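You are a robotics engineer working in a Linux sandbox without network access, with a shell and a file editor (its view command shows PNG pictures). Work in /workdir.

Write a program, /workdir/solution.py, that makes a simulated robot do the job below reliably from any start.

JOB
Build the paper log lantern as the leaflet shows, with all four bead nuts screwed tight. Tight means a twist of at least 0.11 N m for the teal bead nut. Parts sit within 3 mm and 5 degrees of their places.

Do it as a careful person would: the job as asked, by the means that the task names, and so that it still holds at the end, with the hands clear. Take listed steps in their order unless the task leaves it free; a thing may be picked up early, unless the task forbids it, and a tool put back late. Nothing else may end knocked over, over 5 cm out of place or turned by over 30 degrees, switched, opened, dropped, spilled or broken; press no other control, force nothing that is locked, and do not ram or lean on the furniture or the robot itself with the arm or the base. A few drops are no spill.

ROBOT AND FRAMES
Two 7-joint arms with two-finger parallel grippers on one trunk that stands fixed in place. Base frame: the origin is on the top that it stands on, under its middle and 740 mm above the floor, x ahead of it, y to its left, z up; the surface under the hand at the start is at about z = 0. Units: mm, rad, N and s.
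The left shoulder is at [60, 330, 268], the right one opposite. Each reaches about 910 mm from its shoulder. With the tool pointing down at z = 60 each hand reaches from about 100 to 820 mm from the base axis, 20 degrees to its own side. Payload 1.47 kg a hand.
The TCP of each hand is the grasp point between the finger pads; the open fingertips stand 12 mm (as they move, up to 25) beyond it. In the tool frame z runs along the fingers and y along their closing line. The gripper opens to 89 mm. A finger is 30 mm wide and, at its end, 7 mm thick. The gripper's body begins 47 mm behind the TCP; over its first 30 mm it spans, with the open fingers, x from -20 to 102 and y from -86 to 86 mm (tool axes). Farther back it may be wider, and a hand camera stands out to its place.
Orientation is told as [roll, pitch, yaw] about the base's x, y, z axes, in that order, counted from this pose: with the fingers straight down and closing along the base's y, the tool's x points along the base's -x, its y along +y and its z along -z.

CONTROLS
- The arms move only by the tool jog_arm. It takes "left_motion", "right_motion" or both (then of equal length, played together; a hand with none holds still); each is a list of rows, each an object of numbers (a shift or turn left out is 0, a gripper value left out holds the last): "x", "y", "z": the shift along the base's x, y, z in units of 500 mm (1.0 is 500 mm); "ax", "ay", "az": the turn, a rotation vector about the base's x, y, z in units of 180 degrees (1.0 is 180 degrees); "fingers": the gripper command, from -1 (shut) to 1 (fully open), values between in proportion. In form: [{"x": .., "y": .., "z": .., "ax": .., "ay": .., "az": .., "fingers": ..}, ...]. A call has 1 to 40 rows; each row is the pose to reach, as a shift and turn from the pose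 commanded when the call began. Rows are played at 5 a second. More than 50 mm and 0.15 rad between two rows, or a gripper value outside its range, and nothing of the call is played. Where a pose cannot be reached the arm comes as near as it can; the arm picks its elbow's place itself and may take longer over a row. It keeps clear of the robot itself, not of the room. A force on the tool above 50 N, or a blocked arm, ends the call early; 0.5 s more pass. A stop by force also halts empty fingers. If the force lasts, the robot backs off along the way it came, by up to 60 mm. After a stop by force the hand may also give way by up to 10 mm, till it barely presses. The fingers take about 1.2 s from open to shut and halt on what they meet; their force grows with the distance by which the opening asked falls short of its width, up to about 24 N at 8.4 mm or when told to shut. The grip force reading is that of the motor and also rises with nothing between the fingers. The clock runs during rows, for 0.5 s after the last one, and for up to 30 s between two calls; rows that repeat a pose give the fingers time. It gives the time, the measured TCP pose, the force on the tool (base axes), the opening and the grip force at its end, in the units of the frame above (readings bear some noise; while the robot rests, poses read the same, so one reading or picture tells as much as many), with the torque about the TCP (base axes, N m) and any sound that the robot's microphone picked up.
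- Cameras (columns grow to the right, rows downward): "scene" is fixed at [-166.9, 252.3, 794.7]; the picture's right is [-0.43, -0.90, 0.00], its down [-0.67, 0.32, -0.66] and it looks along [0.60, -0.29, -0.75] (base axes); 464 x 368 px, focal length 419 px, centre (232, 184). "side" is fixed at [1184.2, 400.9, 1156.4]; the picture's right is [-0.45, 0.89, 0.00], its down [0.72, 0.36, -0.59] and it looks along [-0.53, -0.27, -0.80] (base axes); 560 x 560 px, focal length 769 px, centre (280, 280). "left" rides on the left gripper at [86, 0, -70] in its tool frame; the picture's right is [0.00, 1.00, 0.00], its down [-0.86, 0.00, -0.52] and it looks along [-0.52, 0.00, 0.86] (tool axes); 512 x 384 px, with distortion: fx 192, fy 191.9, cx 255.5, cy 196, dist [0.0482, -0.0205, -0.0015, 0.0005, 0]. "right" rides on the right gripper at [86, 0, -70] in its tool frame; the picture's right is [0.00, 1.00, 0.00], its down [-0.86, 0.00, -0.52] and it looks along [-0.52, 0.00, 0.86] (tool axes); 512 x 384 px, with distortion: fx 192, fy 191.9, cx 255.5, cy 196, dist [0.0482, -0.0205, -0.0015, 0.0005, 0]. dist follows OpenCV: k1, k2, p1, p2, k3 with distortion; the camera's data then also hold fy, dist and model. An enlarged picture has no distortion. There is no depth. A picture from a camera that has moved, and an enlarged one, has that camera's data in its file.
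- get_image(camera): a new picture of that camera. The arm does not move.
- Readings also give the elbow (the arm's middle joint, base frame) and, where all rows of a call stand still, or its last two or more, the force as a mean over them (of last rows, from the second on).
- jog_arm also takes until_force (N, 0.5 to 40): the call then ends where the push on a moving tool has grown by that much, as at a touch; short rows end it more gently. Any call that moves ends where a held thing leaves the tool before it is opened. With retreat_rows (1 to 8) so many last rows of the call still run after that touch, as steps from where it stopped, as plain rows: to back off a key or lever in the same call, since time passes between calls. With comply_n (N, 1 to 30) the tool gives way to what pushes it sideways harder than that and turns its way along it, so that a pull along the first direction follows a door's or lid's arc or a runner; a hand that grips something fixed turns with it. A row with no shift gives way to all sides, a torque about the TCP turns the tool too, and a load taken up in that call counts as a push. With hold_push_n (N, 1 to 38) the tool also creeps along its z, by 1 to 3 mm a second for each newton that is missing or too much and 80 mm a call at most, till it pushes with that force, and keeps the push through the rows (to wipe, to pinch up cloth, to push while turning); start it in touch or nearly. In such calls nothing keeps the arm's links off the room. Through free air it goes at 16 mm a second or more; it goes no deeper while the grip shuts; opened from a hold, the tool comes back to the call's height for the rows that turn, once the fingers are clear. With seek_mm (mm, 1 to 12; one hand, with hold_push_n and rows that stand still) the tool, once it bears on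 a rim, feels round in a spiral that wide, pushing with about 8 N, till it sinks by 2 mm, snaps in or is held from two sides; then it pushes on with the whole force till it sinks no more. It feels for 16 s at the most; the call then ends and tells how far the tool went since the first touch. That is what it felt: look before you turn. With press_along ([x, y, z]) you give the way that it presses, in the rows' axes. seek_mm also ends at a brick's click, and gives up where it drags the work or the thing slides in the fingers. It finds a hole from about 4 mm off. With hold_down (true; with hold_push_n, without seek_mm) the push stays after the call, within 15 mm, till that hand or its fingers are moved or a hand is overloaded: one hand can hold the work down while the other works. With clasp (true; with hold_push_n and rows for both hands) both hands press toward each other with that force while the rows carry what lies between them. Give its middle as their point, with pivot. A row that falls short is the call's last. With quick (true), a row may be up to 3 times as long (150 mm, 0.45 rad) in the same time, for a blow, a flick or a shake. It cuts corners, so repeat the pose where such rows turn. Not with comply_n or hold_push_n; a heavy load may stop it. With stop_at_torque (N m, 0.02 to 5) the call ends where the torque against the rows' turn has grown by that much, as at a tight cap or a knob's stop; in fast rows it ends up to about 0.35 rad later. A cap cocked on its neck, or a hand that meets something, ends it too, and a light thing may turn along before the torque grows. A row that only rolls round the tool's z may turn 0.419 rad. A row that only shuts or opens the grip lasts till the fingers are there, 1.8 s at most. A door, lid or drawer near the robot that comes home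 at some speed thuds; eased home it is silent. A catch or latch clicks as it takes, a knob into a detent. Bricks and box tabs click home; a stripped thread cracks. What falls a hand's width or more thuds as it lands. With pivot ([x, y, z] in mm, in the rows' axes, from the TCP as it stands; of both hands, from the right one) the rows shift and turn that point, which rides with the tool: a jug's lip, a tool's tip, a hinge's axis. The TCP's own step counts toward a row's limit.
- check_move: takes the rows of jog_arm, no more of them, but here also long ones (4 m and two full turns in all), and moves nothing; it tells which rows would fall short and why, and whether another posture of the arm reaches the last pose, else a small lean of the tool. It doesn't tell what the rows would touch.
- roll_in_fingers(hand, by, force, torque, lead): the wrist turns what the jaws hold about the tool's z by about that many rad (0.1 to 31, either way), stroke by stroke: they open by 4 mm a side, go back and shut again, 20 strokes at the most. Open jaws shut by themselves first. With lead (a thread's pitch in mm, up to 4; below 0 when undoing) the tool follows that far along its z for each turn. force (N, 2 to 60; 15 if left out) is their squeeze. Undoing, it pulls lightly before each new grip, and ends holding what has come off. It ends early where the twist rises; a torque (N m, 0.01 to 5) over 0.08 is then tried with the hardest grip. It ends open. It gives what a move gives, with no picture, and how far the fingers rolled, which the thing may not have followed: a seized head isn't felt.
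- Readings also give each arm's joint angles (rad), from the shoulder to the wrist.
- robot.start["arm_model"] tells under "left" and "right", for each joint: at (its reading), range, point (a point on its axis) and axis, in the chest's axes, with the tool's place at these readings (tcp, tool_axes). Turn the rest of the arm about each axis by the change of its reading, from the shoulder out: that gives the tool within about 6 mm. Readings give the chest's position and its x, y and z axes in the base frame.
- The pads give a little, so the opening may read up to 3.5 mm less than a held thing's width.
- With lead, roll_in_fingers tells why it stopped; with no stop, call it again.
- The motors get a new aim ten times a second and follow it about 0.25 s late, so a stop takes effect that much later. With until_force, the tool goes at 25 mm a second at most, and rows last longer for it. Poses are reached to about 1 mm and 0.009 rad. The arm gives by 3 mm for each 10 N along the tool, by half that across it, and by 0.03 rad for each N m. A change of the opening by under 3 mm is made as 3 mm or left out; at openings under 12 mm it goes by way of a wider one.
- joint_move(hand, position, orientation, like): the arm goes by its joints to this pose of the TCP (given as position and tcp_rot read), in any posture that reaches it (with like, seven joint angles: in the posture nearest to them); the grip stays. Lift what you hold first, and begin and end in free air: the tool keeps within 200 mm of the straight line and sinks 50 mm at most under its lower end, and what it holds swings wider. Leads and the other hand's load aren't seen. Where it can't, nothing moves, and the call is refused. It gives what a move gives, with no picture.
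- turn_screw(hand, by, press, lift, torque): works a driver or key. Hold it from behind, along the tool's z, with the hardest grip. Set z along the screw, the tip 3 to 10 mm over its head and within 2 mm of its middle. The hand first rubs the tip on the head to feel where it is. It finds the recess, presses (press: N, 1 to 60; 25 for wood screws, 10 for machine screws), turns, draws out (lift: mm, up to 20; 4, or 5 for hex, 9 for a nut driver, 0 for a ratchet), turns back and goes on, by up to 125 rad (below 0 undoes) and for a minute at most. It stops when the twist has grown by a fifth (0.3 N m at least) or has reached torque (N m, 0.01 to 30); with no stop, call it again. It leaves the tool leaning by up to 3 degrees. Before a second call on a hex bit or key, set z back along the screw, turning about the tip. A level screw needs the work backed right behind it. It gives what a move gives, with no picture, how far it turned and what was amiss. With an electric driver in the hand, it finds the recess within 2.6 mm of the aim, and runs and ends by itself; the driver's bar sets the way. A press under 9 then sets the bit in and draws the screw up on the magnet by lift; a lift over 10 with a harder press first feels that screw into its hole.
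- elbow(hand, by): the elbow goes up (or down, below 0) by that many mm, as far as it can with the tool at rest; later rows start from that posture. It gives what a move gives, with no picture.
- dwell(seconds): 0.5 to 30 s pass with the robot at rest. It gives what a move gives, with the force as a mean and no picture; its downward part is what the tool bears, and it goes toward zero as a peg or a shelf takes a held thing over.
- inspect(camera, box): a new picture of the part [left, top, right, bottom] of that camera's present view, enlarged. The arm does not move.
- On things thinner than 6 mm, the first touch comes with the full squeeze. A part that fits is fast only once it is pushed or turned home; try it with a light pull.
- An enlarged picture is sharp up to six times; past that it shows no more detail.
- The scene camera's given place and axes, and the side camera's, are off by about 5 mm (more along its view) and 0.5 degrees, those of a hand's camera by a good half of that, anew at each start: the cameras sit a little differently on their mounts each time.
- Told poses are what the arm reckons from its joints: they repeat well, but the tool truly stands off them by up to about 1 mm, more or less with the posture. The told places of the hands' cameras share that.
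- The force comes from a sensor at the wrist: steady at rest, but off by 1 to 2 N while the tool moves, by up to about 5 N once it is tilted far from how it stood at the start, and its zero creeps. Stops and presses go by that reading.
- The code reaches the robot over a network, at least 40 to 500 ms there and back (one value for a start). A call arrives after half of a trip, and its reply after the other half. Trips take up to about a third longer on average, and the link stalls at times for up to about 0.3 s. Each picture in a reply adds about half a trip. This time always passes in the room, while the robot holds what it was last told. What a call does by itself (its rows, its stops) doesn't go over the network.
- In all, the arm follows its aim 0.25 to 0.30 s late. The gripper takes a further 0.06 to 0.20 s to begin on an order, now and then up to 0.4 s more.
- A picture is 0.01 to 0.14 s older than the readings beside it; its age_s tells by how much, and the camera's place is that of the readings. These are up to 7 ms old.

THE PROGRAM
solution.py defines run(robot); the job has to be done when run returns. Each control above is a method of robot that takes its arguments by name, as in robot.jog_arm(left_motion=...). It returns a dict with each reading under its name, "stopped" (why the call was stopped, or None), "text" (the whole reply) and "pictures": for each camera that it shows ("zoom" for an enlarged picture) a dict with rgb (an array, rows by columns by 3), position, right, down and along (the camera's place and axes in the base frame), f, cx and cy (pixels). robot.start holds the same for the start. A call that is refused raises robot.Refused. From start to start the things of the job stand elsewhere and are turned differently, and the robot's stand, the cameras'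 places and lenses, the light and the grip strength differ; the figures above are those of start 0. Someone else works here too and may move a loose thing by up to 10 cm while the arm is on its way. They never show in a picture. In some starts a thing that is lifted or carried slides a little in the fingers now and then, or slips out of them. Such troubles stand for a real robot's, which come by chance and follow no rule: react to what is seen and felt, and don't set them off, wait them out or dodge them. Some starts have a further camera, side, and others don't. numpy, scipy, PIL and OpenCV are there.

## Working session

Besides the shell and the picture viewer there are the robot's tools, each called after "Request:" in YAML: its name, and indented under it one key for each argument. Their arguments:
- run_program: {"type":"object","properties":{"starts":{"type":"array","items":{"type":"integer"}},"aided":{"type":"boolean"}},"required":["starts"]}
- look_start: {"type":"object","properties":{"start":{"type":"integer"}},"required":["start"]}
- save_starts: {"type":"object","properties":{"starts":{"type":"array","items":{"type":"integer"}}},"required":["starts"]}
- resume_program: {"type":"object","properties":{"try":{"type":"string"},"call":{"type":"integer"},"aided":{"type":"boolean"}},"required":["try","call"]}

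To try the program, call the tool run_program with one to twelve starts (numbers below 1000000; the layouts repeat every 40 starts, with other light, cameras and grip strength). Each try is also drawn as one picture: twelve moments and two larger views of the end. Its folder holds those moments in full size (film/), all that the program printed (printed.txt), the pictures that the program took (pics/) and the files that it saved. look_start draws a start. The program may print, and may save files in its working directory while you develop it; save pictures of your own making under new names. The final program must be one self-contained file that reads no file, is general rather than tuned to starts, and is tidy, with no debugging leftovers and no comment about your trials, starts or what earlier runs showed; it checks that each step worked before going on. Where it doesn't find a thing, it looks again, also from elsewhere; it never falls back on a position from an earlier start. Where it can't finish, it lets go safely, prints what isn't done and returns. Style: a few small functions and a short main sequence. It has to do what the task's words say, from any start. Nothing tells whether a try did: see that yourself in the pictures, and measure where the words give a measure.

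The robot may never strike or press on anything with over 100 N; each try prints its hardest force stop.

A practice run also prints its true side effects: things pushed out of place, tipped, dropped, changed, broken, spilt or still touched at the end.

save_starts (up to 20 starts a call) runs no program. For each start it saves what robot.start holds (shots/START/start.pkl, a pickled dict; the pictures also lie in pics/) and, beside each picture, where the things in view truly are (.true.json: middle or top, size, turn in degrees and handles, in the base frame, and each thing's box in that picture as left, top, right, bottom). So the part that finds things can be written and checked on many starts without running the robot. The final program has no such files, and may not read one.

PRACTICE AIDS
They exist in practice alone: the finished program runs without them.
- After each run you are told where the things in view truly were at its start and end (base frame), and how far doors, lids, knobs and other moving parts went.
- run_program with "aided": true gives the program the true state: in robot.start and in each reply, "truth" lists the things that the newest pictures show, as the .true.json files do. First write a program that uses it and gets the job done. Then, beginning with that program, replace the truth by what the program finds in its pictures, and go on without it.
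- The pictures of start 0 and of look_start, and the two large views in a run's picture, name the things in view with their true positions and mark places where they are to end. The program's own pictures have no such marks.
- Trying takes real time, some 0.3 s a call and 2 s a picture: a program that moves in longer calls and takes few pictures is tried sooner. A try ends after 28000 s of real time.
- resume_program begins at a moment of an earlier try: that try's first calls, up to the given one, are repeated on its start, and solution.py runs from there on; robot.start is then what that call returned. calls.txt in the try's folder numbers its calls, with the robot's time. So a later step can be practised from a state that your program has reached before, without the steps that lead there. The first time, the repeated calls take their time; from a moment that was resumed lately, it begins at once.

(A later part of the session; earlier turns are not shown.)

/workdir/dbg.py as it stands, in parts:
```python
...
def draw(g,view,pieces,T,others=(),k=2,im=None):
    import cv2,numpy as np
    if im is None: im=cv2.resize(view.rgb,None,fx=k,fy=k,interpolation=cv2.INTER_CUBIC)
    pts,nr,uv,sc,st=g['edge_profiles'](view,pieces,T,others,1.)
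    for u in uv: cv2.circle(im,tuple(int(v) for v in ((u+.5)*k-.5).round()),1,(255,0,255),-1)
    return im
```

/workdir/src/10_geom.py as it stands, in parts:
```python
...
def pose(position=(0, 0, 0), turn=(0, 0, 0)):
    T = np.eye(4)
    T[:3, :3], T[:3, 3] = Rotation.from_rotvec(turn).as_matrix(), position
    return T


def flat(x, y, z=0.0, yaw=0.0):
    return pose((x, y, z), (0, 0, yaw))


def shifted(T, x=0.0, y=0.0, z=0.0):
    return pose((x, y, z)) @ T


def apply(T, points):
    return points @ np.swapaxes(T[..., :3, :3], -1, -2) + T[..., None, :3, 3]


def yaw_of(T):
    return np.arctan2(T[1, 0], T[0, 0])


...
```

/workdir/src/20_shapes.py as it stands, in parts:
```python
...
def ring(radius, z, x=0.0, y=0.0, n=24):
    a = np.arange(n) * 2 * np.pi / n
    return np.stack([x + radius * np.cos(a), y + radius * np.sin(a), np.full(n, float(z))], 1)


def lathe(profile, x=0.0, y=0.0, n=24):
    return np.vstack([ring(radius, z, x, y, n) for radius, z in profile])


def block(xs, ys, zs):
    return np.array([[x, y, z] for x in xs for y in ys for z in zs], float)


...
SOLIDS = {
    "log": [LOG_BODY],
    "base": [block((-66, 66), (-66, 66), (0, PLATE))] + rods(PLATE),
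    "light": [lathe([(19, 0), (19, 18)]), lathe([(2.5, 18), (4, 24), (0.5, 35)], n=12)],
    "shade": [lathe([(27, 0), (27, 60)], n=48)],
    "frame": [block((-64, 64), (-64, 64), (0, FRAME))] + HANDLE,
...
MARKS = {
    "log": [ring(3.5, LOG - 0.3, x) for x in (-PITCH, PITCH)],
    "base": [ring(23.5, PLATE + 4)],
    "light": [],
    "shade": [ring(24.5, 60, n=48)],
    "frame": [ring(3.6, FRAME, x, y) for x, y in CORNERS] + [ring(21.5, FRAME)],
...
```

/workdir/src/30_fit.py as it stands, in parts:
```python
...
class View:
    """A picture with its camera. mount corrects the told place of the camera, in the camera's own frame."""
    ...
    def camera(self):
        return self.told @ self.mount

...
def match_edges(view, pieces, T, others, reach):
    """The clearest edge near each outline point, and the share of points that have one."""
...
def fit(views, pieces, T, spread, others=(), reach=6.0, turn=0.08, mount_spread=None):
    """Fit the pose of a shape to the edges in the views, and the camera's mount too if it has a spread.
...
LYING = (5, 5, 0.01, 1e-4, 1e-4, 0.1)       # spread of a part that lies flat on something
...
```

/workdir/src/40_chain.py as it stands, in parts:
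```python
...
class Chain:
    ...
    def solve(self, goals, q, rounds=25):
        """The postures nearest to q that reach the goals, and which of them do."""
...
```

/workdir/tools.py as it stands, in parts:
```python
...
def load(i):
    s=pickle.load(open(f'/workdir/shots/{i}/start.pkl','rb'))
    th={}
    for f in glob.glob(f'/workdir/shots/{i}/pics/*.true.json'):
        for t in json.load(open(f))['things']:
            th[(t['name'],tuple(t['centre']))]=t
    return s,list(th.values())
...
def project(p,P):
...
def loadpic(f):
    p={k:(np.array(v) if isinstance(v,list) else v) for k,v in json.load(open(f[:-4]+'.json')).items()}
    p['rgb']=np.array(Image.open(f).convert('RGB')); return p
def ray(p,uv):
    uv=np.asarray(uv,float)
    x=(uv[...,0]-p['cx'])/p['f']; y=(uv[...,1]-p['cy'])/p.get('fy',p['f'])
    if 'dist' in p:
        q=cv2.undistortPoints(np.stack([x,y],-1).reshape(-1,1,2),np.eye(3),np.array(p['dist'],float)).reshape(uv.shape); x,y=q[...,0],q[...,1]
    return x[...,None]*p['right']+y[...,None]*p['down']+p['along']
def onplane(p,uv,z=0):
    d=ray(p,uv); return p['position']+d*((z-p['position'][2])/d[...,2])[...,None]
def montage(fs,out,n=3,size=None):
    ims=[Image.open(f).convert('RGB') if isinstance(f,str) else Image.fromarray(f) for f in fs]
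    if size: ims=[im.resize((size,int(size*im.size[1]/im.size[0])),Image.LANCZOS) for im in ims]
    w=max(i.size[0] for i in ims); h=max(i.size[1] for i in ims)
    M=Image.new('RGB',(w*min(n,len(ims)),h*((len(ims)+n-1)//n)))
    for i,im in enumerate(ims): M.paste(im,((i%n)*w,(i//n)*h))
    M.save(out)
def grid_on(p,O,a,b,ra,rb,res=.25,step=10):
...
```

View /workdir/pics/m.png

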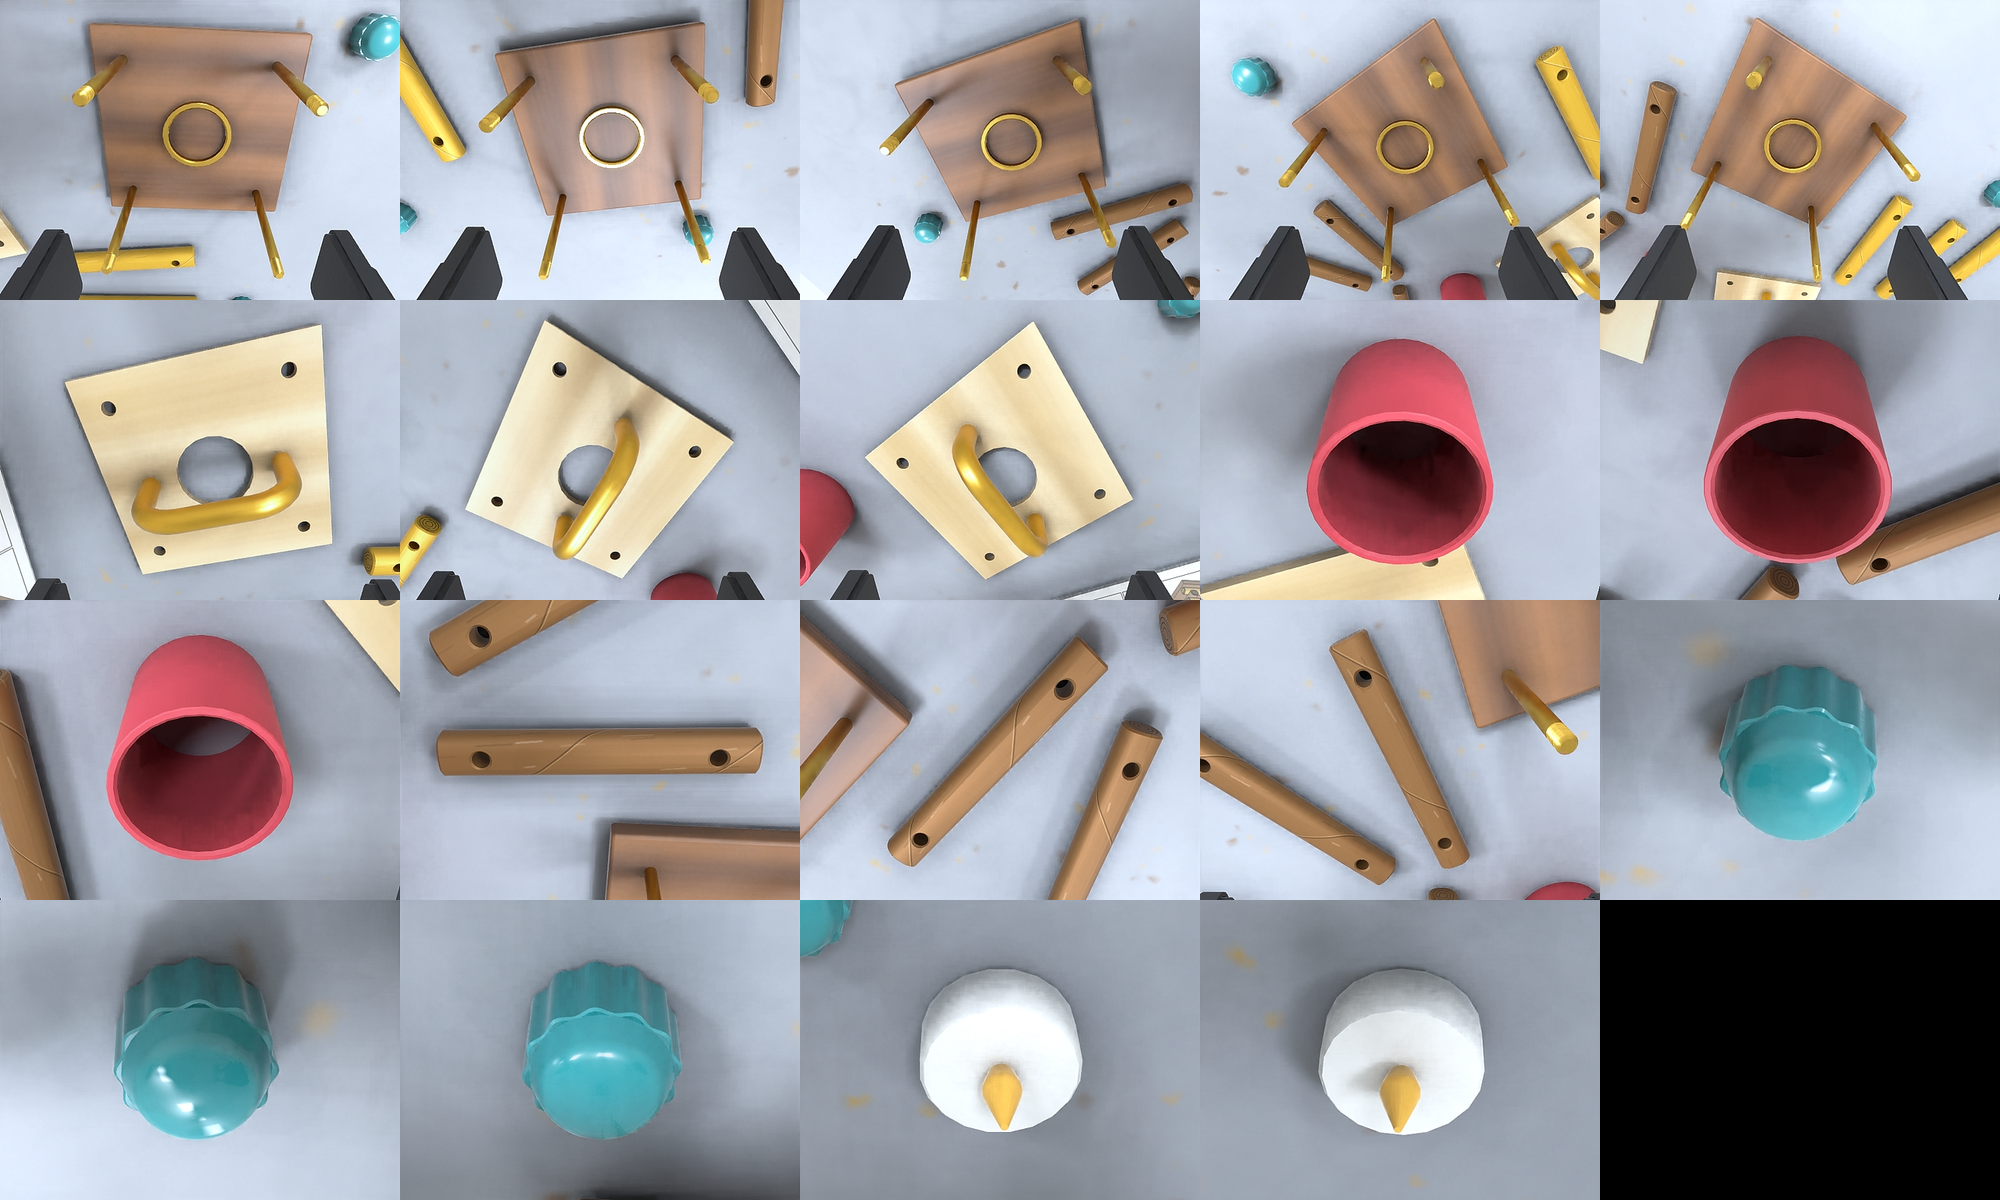

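```bash
cd /workdir; cat > shapefit.py <<'E'
from tools import *; from dbg import *; import time
g=src('10','20','30'); globals().update(g); np.set_printoptions(precision=3,suppress=True)
def views(f):
    out=[]
    for k,T,d in pickle.load(open(f,'rb')):
        v=View.__new__(View); v.__dict__.update(d); out.append((k,T,v))
    return out
V=views('runs/007_start0/views.pkl')
SH={
'base':(dict(p=47,plate=12,top=95,r=2.5,ring=23.5,ringz=16,half=66,rin=20),lambda d:[block((-d['half'],d['half']),(-d['half'],d['half']),(1,d['plate']-1))]+[lathe([(d['r'],d['plate']),(d['r'],d['top']-1),(d['r']-.8,d['top'])],x*d['p'],y*d['p'],16) for x in(-1,1) for y in (-1,1)]+[ring(d['ring'],d['ringz']),ring(d['rin'],d['ringz'])]),
'frame':(dict(p=47,t=5.5,half=64,r=3.6,rc=21.5,bar=53,br=5.5,leg=38),lambda d:[block((-d['half'],d['half']),(-d['half'],d['half']),(0,d['t']))]+[ring(d['r'],d['t'],x*d['p'],y*d['p']) for x in(-1,1) for y in (-1,1)]+[ring(d['rc'],d['t']),lathe([(d['br'],-22),(d['br'],22)])[:,[2,0,1]]+(0,0,d['bar'])]+[lathe([(d['br'],d['t']),(d['br'],36)],x*d['leg']) for x in (-1,1)]),
'shade':(dict(r=27,h=60,ri=24.5),lambda d:[lathe([(d['r'],0),(d['r'],d['h'])],n=48),ring(d['ri'],d['h'],n=48)]),
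'log':(dict(p=47,half=64,a=9,b=8,r=3.5,hz=15.7),lambda d:[lathe([(1,-d['half']),(1,d['half'])])[:,[2,0,1]]*(1,d['a'],d['b'])+(0,0,8)]+[ring(d['r'],d['hz'],x*d['p']) for x in(-1,1)]),
'nut':(dict(r=12.2,h=12.,r2=11.,r3=9.5,r4=6.5),lambda d:[lathe([(d['r'],0),(d['r'],d['h']),(d['r2'],15),(d['r3'],18),(d['r4'],20.5),(2,22)])]),
'light':(dict(r=19,h=16.5,fr=4.5,fz=23,top=35,r0=3),lambda d:[lathe([(d['r'],0),(d['r'],d['h'])]),lathe([(d['r0'],d['h']),(d['fr'],d['fz']),(.7,d['top'])],n=12)]),
}
def bundle(kind,mount,freemount,fix=()):
    vs=[v for k,_,v in V if k==kind]; T0=[T for k,T,_ in V if k==kind][0]
    d0,mk=SH[kind]; keys=[k for k in d0 if k not in fix]; x=np.zeros(4+6+len(keys))
    def un(x):
        d=dict(d0); d.update({k:d0[k]+e for k,e in zip(keys,x[10:])})
        return T0@flat(x[0],x[1],x[2],x[3]/100),mount@pose(x[4:7],x[7:10]/100),mk(d),d
    pri=np.r_[.1,.1,(1 if freemount else 3),.3,np.full(6,.3 if freemount else 1e3),np.full(len(keys),.4)]
    for win in (4,3,2,1.2,.8,.8):
        T,M,P,d=un(x); ms=[]
        for v in vs:
            v.mount=M
            for i,p in enumerate(P):
                pts,nr,uv,n=match_edges(v,[p],T,(),win)
                if len(pts)<2: continue
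                # express points as affine combination of cloud points
                W=[]
                for q in pts:
                    a=np.repeat(np.arange(len(p)),len(p)); b=np.tile(np.arange(len(p)),len(p)); m=a<b;a=a[m];b=b[m]
                    e=p[b]-p[a]; t=np.clip(((q-p[a])*e).sum(1)/((e*e).sum(1)+1e-9),0,1); k=np.linalg.norm(p[a]+t[:,None]*e-q,axis=1).argmin(); w=np.zeros(len(p)); w[a[k]]=1-t[k]; w[b[k]]=t[k]; W.append(w)
                ms.append((v,i,np.array(W),nr,uv))
        def res(x):
            T,M,P,d=un(x)
            return np.concatenate([((v.project(apply(T,W@P[i]),v.told@M)-uv)*nr).sum(1) for v,i,W,nr,uv in ms])
        x=least_squares(lambda x:np.r_[res(x)*2,x*pri],x,loss='cauchy',f_scale=win/2).x
    T,M,P,d=un(x); r=res(x)
    print(kind,T[:3,3],np.degrees(yaw_of(T)).round(2),{k:round(v,2) for k,v in d.items()},'med',np.median(abs(r)).round(3),'mount',M[:3,3],np.degrees(Rotation.from_matrix(M[:3,:3]).as_rotvec()))
    return M,[draw(g,v,P,T,k=2) for v in vs]
if __name__=='__main__':
    M,ims=bundle('base',np.eye(4),True,fix=('p',))
    bundle('base',np.eye(4),True)
    bundle('frame',np.eye(4),True,fix=('p',))
    bundle('log',np.eye(4),True,fix=('p',))
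    ims=ims[:1]
    for k in ('frame','shade','log','nut','light'): ims+=bundle(k,M,False)[1][1:2]
    montage(ims,'pics/m.png',3,660)
E
time python3 shapefit.py
```

```text
base [436.125  96.08    0.135] -92.98 {'p': 47, 'plate': np.float64(12.59), 'top': np.float64(93.55), 'r': np.float64(2.77), 'ring': np.float64(21.96), 'ringz': np.float64(11.57), 'half': np.float64(65.76), 'rin': np.float64(21.96)} med 0.143 mount [ 0.418 -0.657  1.837] [-0.05   0.279 -0.028]
base [436.133  96.077   0.08 ] -92.98 {'p': np.float64(47.35), 'plate': np.float64(12.89), 'top': np.float64(94.33), 'r': np.float64(2.78), 'ring': np.float64(22.14), 'ringz': np.float64(11.79), 'half': np.float64(66.22), 'rin': np.float64(22.09)} med 0.142 mount [ 0.426 -0.336  0.089] [-0.047  0.279 -0.041]
frame [ 509.757 -138.46     0.113] -76.22 {'p': 47, 't': np.float64(5.65), 'half': np.float64(63.97), 'r': np.float64(3.69), 'rc': np.float64(21.95), 'bar': np.float64(51.83), 'br': np.float64(5.59), 'leg': np.float64(37.97)} med 0.055 mount [ 0.417 -0.303  1.045] [-0.052  0.235  0.067]
log [330.088  28.216   0.108] -89.21 {'p': 47, 'half': np.float64(62.96), 'a': np.float64(8.8), 'b': np.float64(10.03), 'r': np.float64(3.51), 'hz': np.float64(14.61)} med 0.05 mount [ 0.759 -0.426  1.063] [-0.091  0.195 -0.146]
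frame [ 509.774 -138.442   -0.048] -76.12 {'p': np.float64(46.94), 't': np.float64(5.18), 'half': np.float64(63.87), 'r': np.float64(3.69), 'rc': np.float64(21.93), 'bar': np.float64(51.25), 'br': np.float64(5.57), 'leg': np.float64(37.92)} med 0.073 mount [ 0.418 -0.657  1.837] [-0.05   0.279 -0.028]
shade [ 376.294 -109.962   -0.164] 0.59 {'r': np.float64(26.97), 'h': np.float64(60.9), 'ri': np.float64(25.1)} med 0.155 mount [ 0.418 -0.657  1.837] [-0.05   0.279 -0.028]
log [330.085  28.213  -0.541] -89.3 {'p': np.float64(46.96), 'half': np.float64(62.91), 'a': np.float64(8.79), 'b': np.float64(9.99), 'r': np.float64(3.51), 'hz': np.float64(14.54)} med 0.058 mount [ 0.418 -0.657  1.837] [-0.05   0.279 -0.028]
nut [376.332 205.03   -0.036] -4.02 {'r': np.float64(12.71), 'h': np.float64(12.74), 'r2': np.float64(11.47), 'r3': np.float64(9.56), 'r4': np.float64(6.5)} med 0.122 mount [ 0.418 -0.657  1.837] [-0.05   0.279 -0.028]
light [690.694 -93.016   0.737] -0.04 {'r': np.float64(18.95), 'h': np.float64(14.27), 'fr': np.float64(4.62), 'fz': np.float64(21.47), 'top': np.float64(33.59), 'r0': np.float64(2.27)} med 0.044 mount [ 0.418 -0.657  1.837] [-0.05   0.279 -0.028]
real	0m19.567s
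user	0m21.626s
sys	0m2.551s
```

```bash
cd /workdir; python3 - <<'E'
from shapefit import *
M=pose([.42,-.3,1.05],np.radians([-.05,.235,.03]))
for k,T,v in V: v.mount=M
def pic(v): return dict(rgb=v.rgb,position=v.camera[:3,3],right=v.camera[:3,0],down=v.camera[:3,1],along=v.camera[:3,2],f=v.focal[0],cx=v.centre[0]+.5,cy=v.centre[1]+.5)
ims=[]
B=flat(436.1,96.1,0,np.radians(-92.98))
v=V[0][2]
for z in (15,): ims.append(grid_on(pic(v),B[:3,3]+[0,0,z],B[:3,0],-B[:3,1],(-30,30),(-30,30),.1,5))
v=V[1][2]
for z in (15,): ims.append(grid_on(pic(v),B[:3,3]+[0,0,z],B[:3,0],-B[:3,1],(-30,30),(-30,30),.1,5))
v=V[0][2]; c=apply(B,np.array([[47,47,0.]]))[0]; d=c-v.camera[:3,3]; a=np.array([-d[1],d[0],0]);a/=np.linalg.norm(a)
im=grid_on(pic(v),c,a,np.array([0,0,-1.]),(-15,15),(-105,-45),.1,2)
c=apply(B,np.array([[-47,47,0.]]))[0]; d=c-v.camera[:3,3]; a=np.array([-d[1],d[0],0]);a/=np.linalg.norm(a)
ims.append(np.hstack([im,grid_on(pic(v),c,a,np.array([0,0,-1.]),(-15,15),(-105,-45),.1,2)]))
# log end seen in its own plane
p=loadpic('runs/005_start0/pics/014_zoom.png'); v=View(p,M); T,q=fit([v],SOLIDS['log']+MARKS['log'],flat(629,29,0,np.radians(-91)),LYING);print(T,q)
ims.append(grid_on(pic(v),apply(T,np.array([[63.,0,0]]))[0],T[:3,1],np.array([0,0,-1.]),(-15,15),(-23,7),.05,2))
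v=V[14][2]; c=np.array([376.3,205,0]); d=c-v.camera[:3,3]; a=np.array([-d[1],d[0],0]);a/=np.linalg.norm(a);b=np.cross([0,0,1],a)
ims.append(grid_on(pic(v),c+[0,0,13],a,b,(-20,20),(-20,20),.0667,2))
v=V[8][2]; c=np.array([376.3,-110,0]); d=c-v.camera[:3,3]; a=np.array([-d[1],d[0],0]);a/=np.linalg.norm(a);b=np.cross([0,0,1],a)
ims.append(grid_on(pic(v),c+[0,0,60],a,b,(-30,30),(-30,30),.1,5))
montage(ims,'pics/m.png',3)
E
```

```text
[[ -0.042   0.999  -0.    629.552]
 [ -0.999  -0.042  -0.     29.493]
 [ -0.      0.      1.     -0.   ]
 [  0.      0.      0.      1.   ]] 0.8428571428571429
```

View /workdir/pics/m.png

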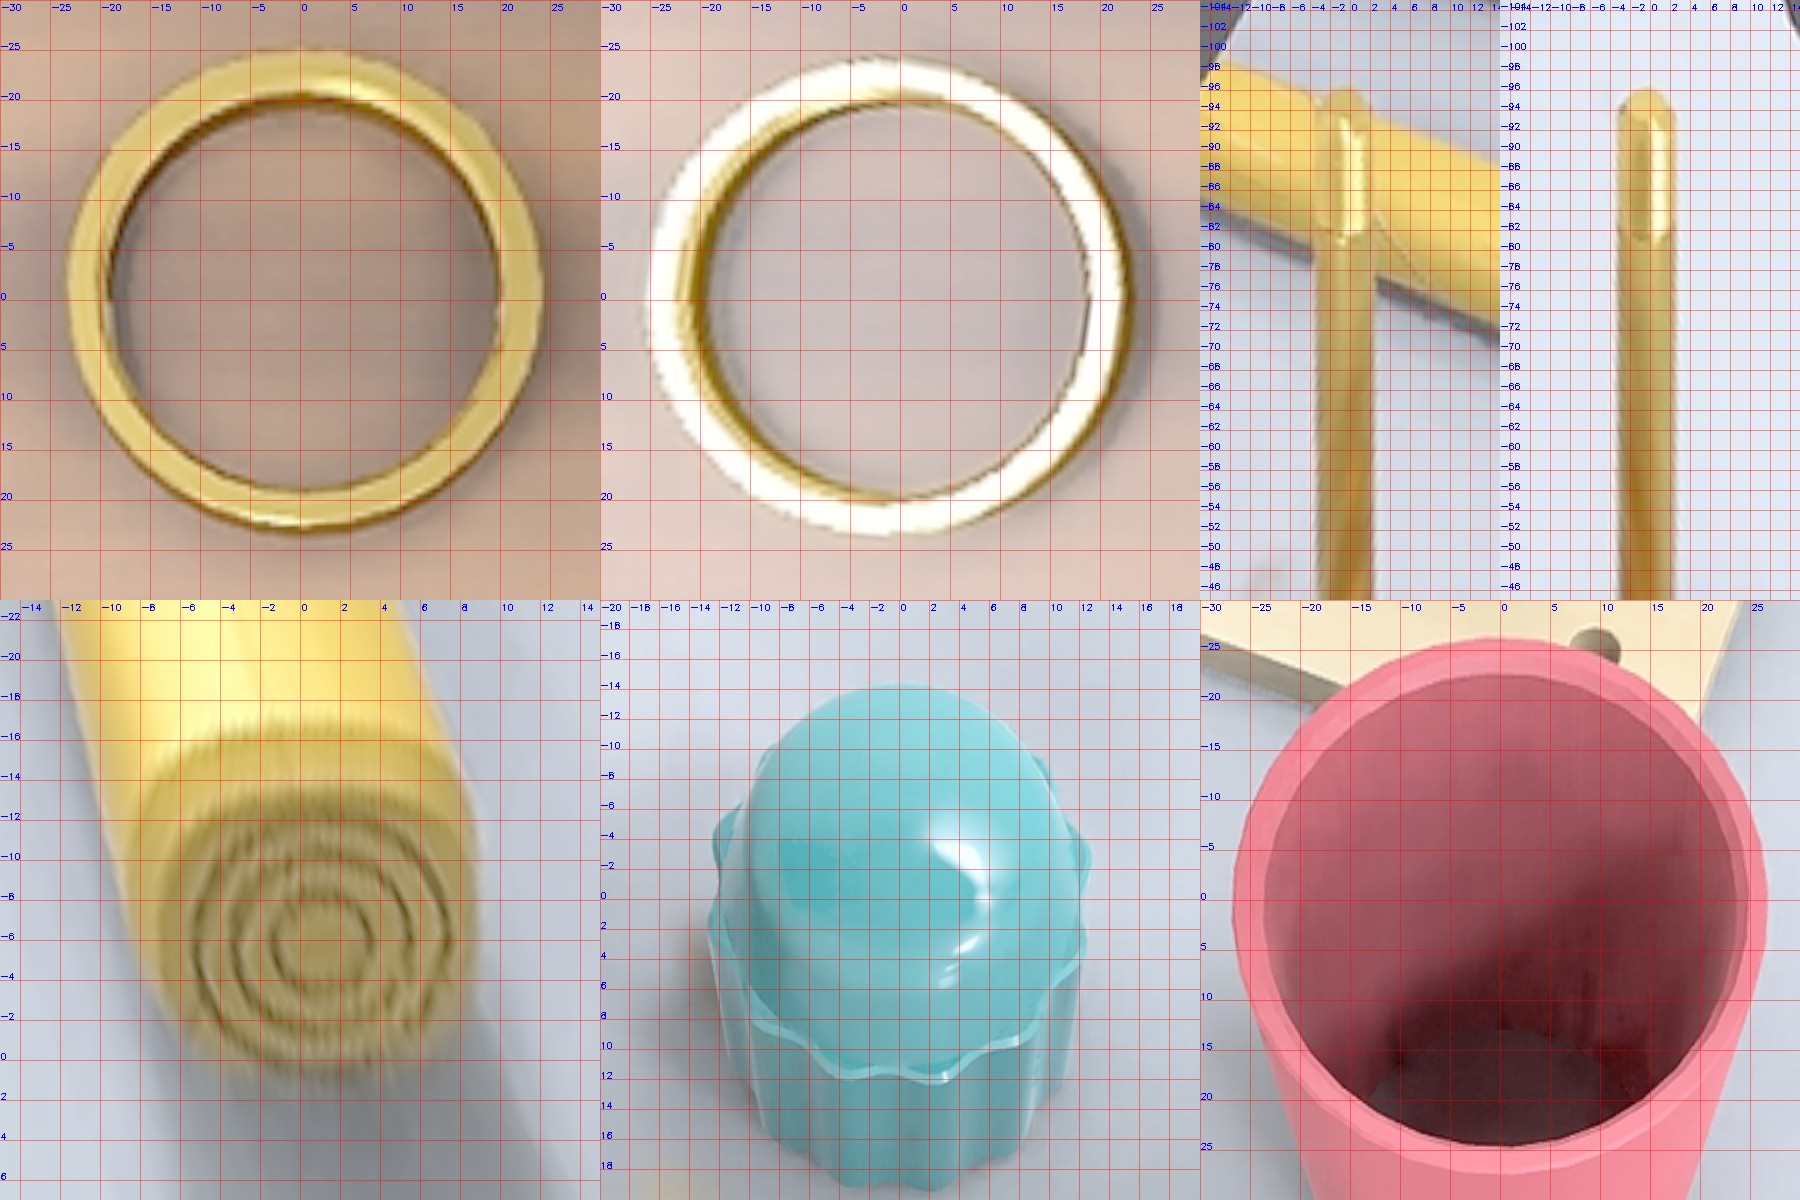

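```bash
cd /workdir; cat > shapefit2.py <<'E'
from shapefit import *
import shapefit
def rr(a,b,c,x):
    t=(np.arange(24)+.5)*2*np.pi/24
    return np.stack([np.full(24,x),c*np.cos(t)+np.sign(np.cos(t))*(a-c),8+c*np.sin(t)+np.sign(np.sin(t))*(b-c)],1)
SH['log']=(dict(p=47,half=64,a=9,b=8,c=6.,r=3.5,hz=15,e=1.5),lambda d:[np.vstack([rr(d['a'],d['b'],d['c'],s*(d['half']-d['e'])) for s in(-1,1)]+[rr(d['a']-d['e'],d['b']-d['e'],d['c']-d['e'],s*d['half']) for s in(-1,1)])]+[ring(d['r'],d['hz'],x*d['p']) for x in(-1,1)])
SH['base']=(dict(p=47,plate=12,top=95,r=2.9,ch=1.2,ring=23.7,ringz=18,half=66,e=1.2),lambda d:[np.vstack([block((-d['half'],d['half']),(-d['half'],d['half']),(d['e'],d['plate']-d['e'])),block((d['e']-d['half'],d['half']-d['e']),(d['e']-d['half'],d['half']-d['e']),(0,d['plate']))])]+[lathe([(d['r'],d['plate']),(d['r'],d['top']-d['ch']),(d['r']-d['ch'],d['top'])],x*d['p'],y*d['p'],16) for x in(-1,1) for y in (-1,1)]+[lathe([(d['ring'],d['plate']),(d['ring'],d['ringz'])],n=32)])
import re,inspect
s=inspect.getsource(shapefit.bundle).replace("(1 if freemount else 3)",".3").replace("(4,3,2,1.2,.8,.8)","(2,1.5,1.2,.8,.8)")
exec(s)
V[:]=[(k,shifted(T,y=1),v) for k,T,v in V]
M,_=bundle('frame',np.eye(4),True,fix=('p',))
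M2,_=bundle('base',M,True,fix=('p',))
bundle('base',M,True,fix=('p','top','half'))
bundle('log',M,True,fix=('p','half','b'))
ims=[]
for k,f in (('base',()),('base',('top',)),('frame',()),('shade',()),('shade',('h','r')),('log',('b',)),('nut',()),('light',('r',))): ims+=bundle(k,M,False,f)[1][1:2]
E
time python3 shapefit2.py | sed 's/np.float64//g'
```

```text
frame [ 509.757 -138.463    0.697] -76.2 {'p': 47, 't': (5.87), 'half': (63.97), 'r': (3.69), 'rc': (21.95), 'bar': (52.13), 'br': (5.62), 'leg': (37.94)} med 0.058 mount [0.356 0.181 0.352] [-0.033  0.253  0.052]
base [436.132  96.075   2.221] -93.03 {'p': 47, 'plate': (12.41), 'top': (94.92), 'r': (2.76), 'ch': (2.9), 'ring': (23.33), 'ringz': (16.97), 'half': (65.87), 'e': (1.63)} med 0.099 mount [0.521 0.257 0.521] [-0.011  0.248  0.033]
base [436.142  96.067   2.964] -93.07 {'p': 47, 'plate': (11.67), 'top': 95, 'r': (2.77), 'ch': (3.2), 'ring': (23.36), 'ringz': (16.16), 'half': 66, 'e': (1.98)} med 0.095 mount [0.485 0.548 0.462] [0.07  0.252 0.033]
log [330.096  28.21    0.834] -89.23 {'p': 47, 'half': 64, 'a': (8.51), 'b': 8, 'c': (6.21), 'r': (3.51), 'hz': (14.6), 'e': (1.22)} med 0.044 mount [ 0.841 -0.031  0.41 ] [-0.086  0.174 -0.124]
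base [436.16   96.114   1.567] -93.13 {'p': (47.06), 'plate': (13.04), 'top': (94.48), 'r': (2.78), 'ch': (1.72), 'ring': (23.37), 'ringz': (17.58), 'half': (65.9), 'e': (1.64)} med 0.127 mount [0.356 0.181 0.352] [-0.033  0.253  0.052]
base [436.151  96.113   2.074] -93.14 {'p': (47.05), 'plate': (12.38), 'top': 95, 'r': (2.78), 'ch': (3.18), 'ring': (23.33), 'ringz': (17.13), 'half': (65.92), 'e': (1.49)} med 0.124 mount [0.356 0.181 0.352] [-0.033  0.253  0.052]
frame [ 509.759 -138.46     0.883] -76.2 {'p': (47.0), 't': (5.68), 'half': (63.96), 'r': (3.69), 'rc': (21.95), 'bar': (51.91), 'br': (5.58), 'leg': (38.01)} med 0.056 mount [0.356 0.181 0.352] [-0.033  0.253  0.052]
shade [ 376.312 -110.029    1.149] -0.44 {'r': (27.01), 'h': (58.53), 'ri': (23.91)} med 0.076 mount [0.356 0.181 0.352] [-0.033  0.253  0.052]
shade [ 376.342 -110.04    -0.284] -0.57 {'r': 27, 'h': 60, 'ri': (23.92)} med 0.097 mount [0.356 0.181 0.352] [-0.033  0.253  0.052]
log [330.094  28.211   0.833] -89.39 {'p': (47.01), 'half': (63.96), 'a': (8.47), 'b': 8, 'c': (6.12), 'r': (3.51), 'hz': (14.62), 'e': (1.17)} med 0.072 mount [0.356 0.181 0.352] [-0.033  0.253  0.052]
nut [376.3   204.979   1.231] 0.02 {'r': (12.66), 'h': (12.93), 'r2': (11.7), 'r3': (9.86), 'r4': (6.5)} med 0.12 mount [0.356 0.181 0.352] [-0.033  0.253  0.052]
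light [690.585 -93.184   2.358] -0.07 {'r': 19, 'h': (14.12), 'fr': (4.62), 'fz': (21.36), 'top': (33.53), 'r0': (2.23)} med 0.047 mount [0.356 0.181 0.352] [-0.033  0.253  0.052]
real	0m20.466s
user	0m24.067s
sys	0m1.517s
```

```bash
cd /workdir; python3 - <<'E'
from tools import *
np.set_printoptions(precision=0,suppress=True)
def tri(obs):
    A=0;b=0
    for p,uv in obs:
        d=ray(p,uv); d/=np.linalg.norm(d); M=np.eye(3)-np.outer(d,d); A=A+M; b=b+M@p['position']
    return np.linalg.solve(A,b)
s,_=load(0); P=s['pictures']
print('TR',tri([(P['scene'],(442,110)),(P['side'],(112,42))]))
print('BR',tri([(P['scene'],(356,213)),(P['side'],(194,166))]),onplane(P['side'],(194,166)))
print('BL',tri([(P['scene'],(267,104)),(P['side'],(79,319))]),onplane(P['side'],(79,319)))
ims=[]
for i,c in ((0,'side'),(24,'side'),(37,'side'),(1,'scene'),(9,'side'),(2,'scene')):
    s,_=load(i); ims.append(grid_on(s['pictures'][c],np.zeros(3),np.array([0,-1.,0]),np.array([-1.,0,0]),(-700,800),(-1200,300),2.5,100))
montage(ims,'pics/m.png',3)
E
```

```text
TR [ 253. -412.  271.]
BR [ 250. -267.   16.] [ 238. -275.    0.]
BL [ 676. -255.   35.] [ 662. -266.    0.]
```

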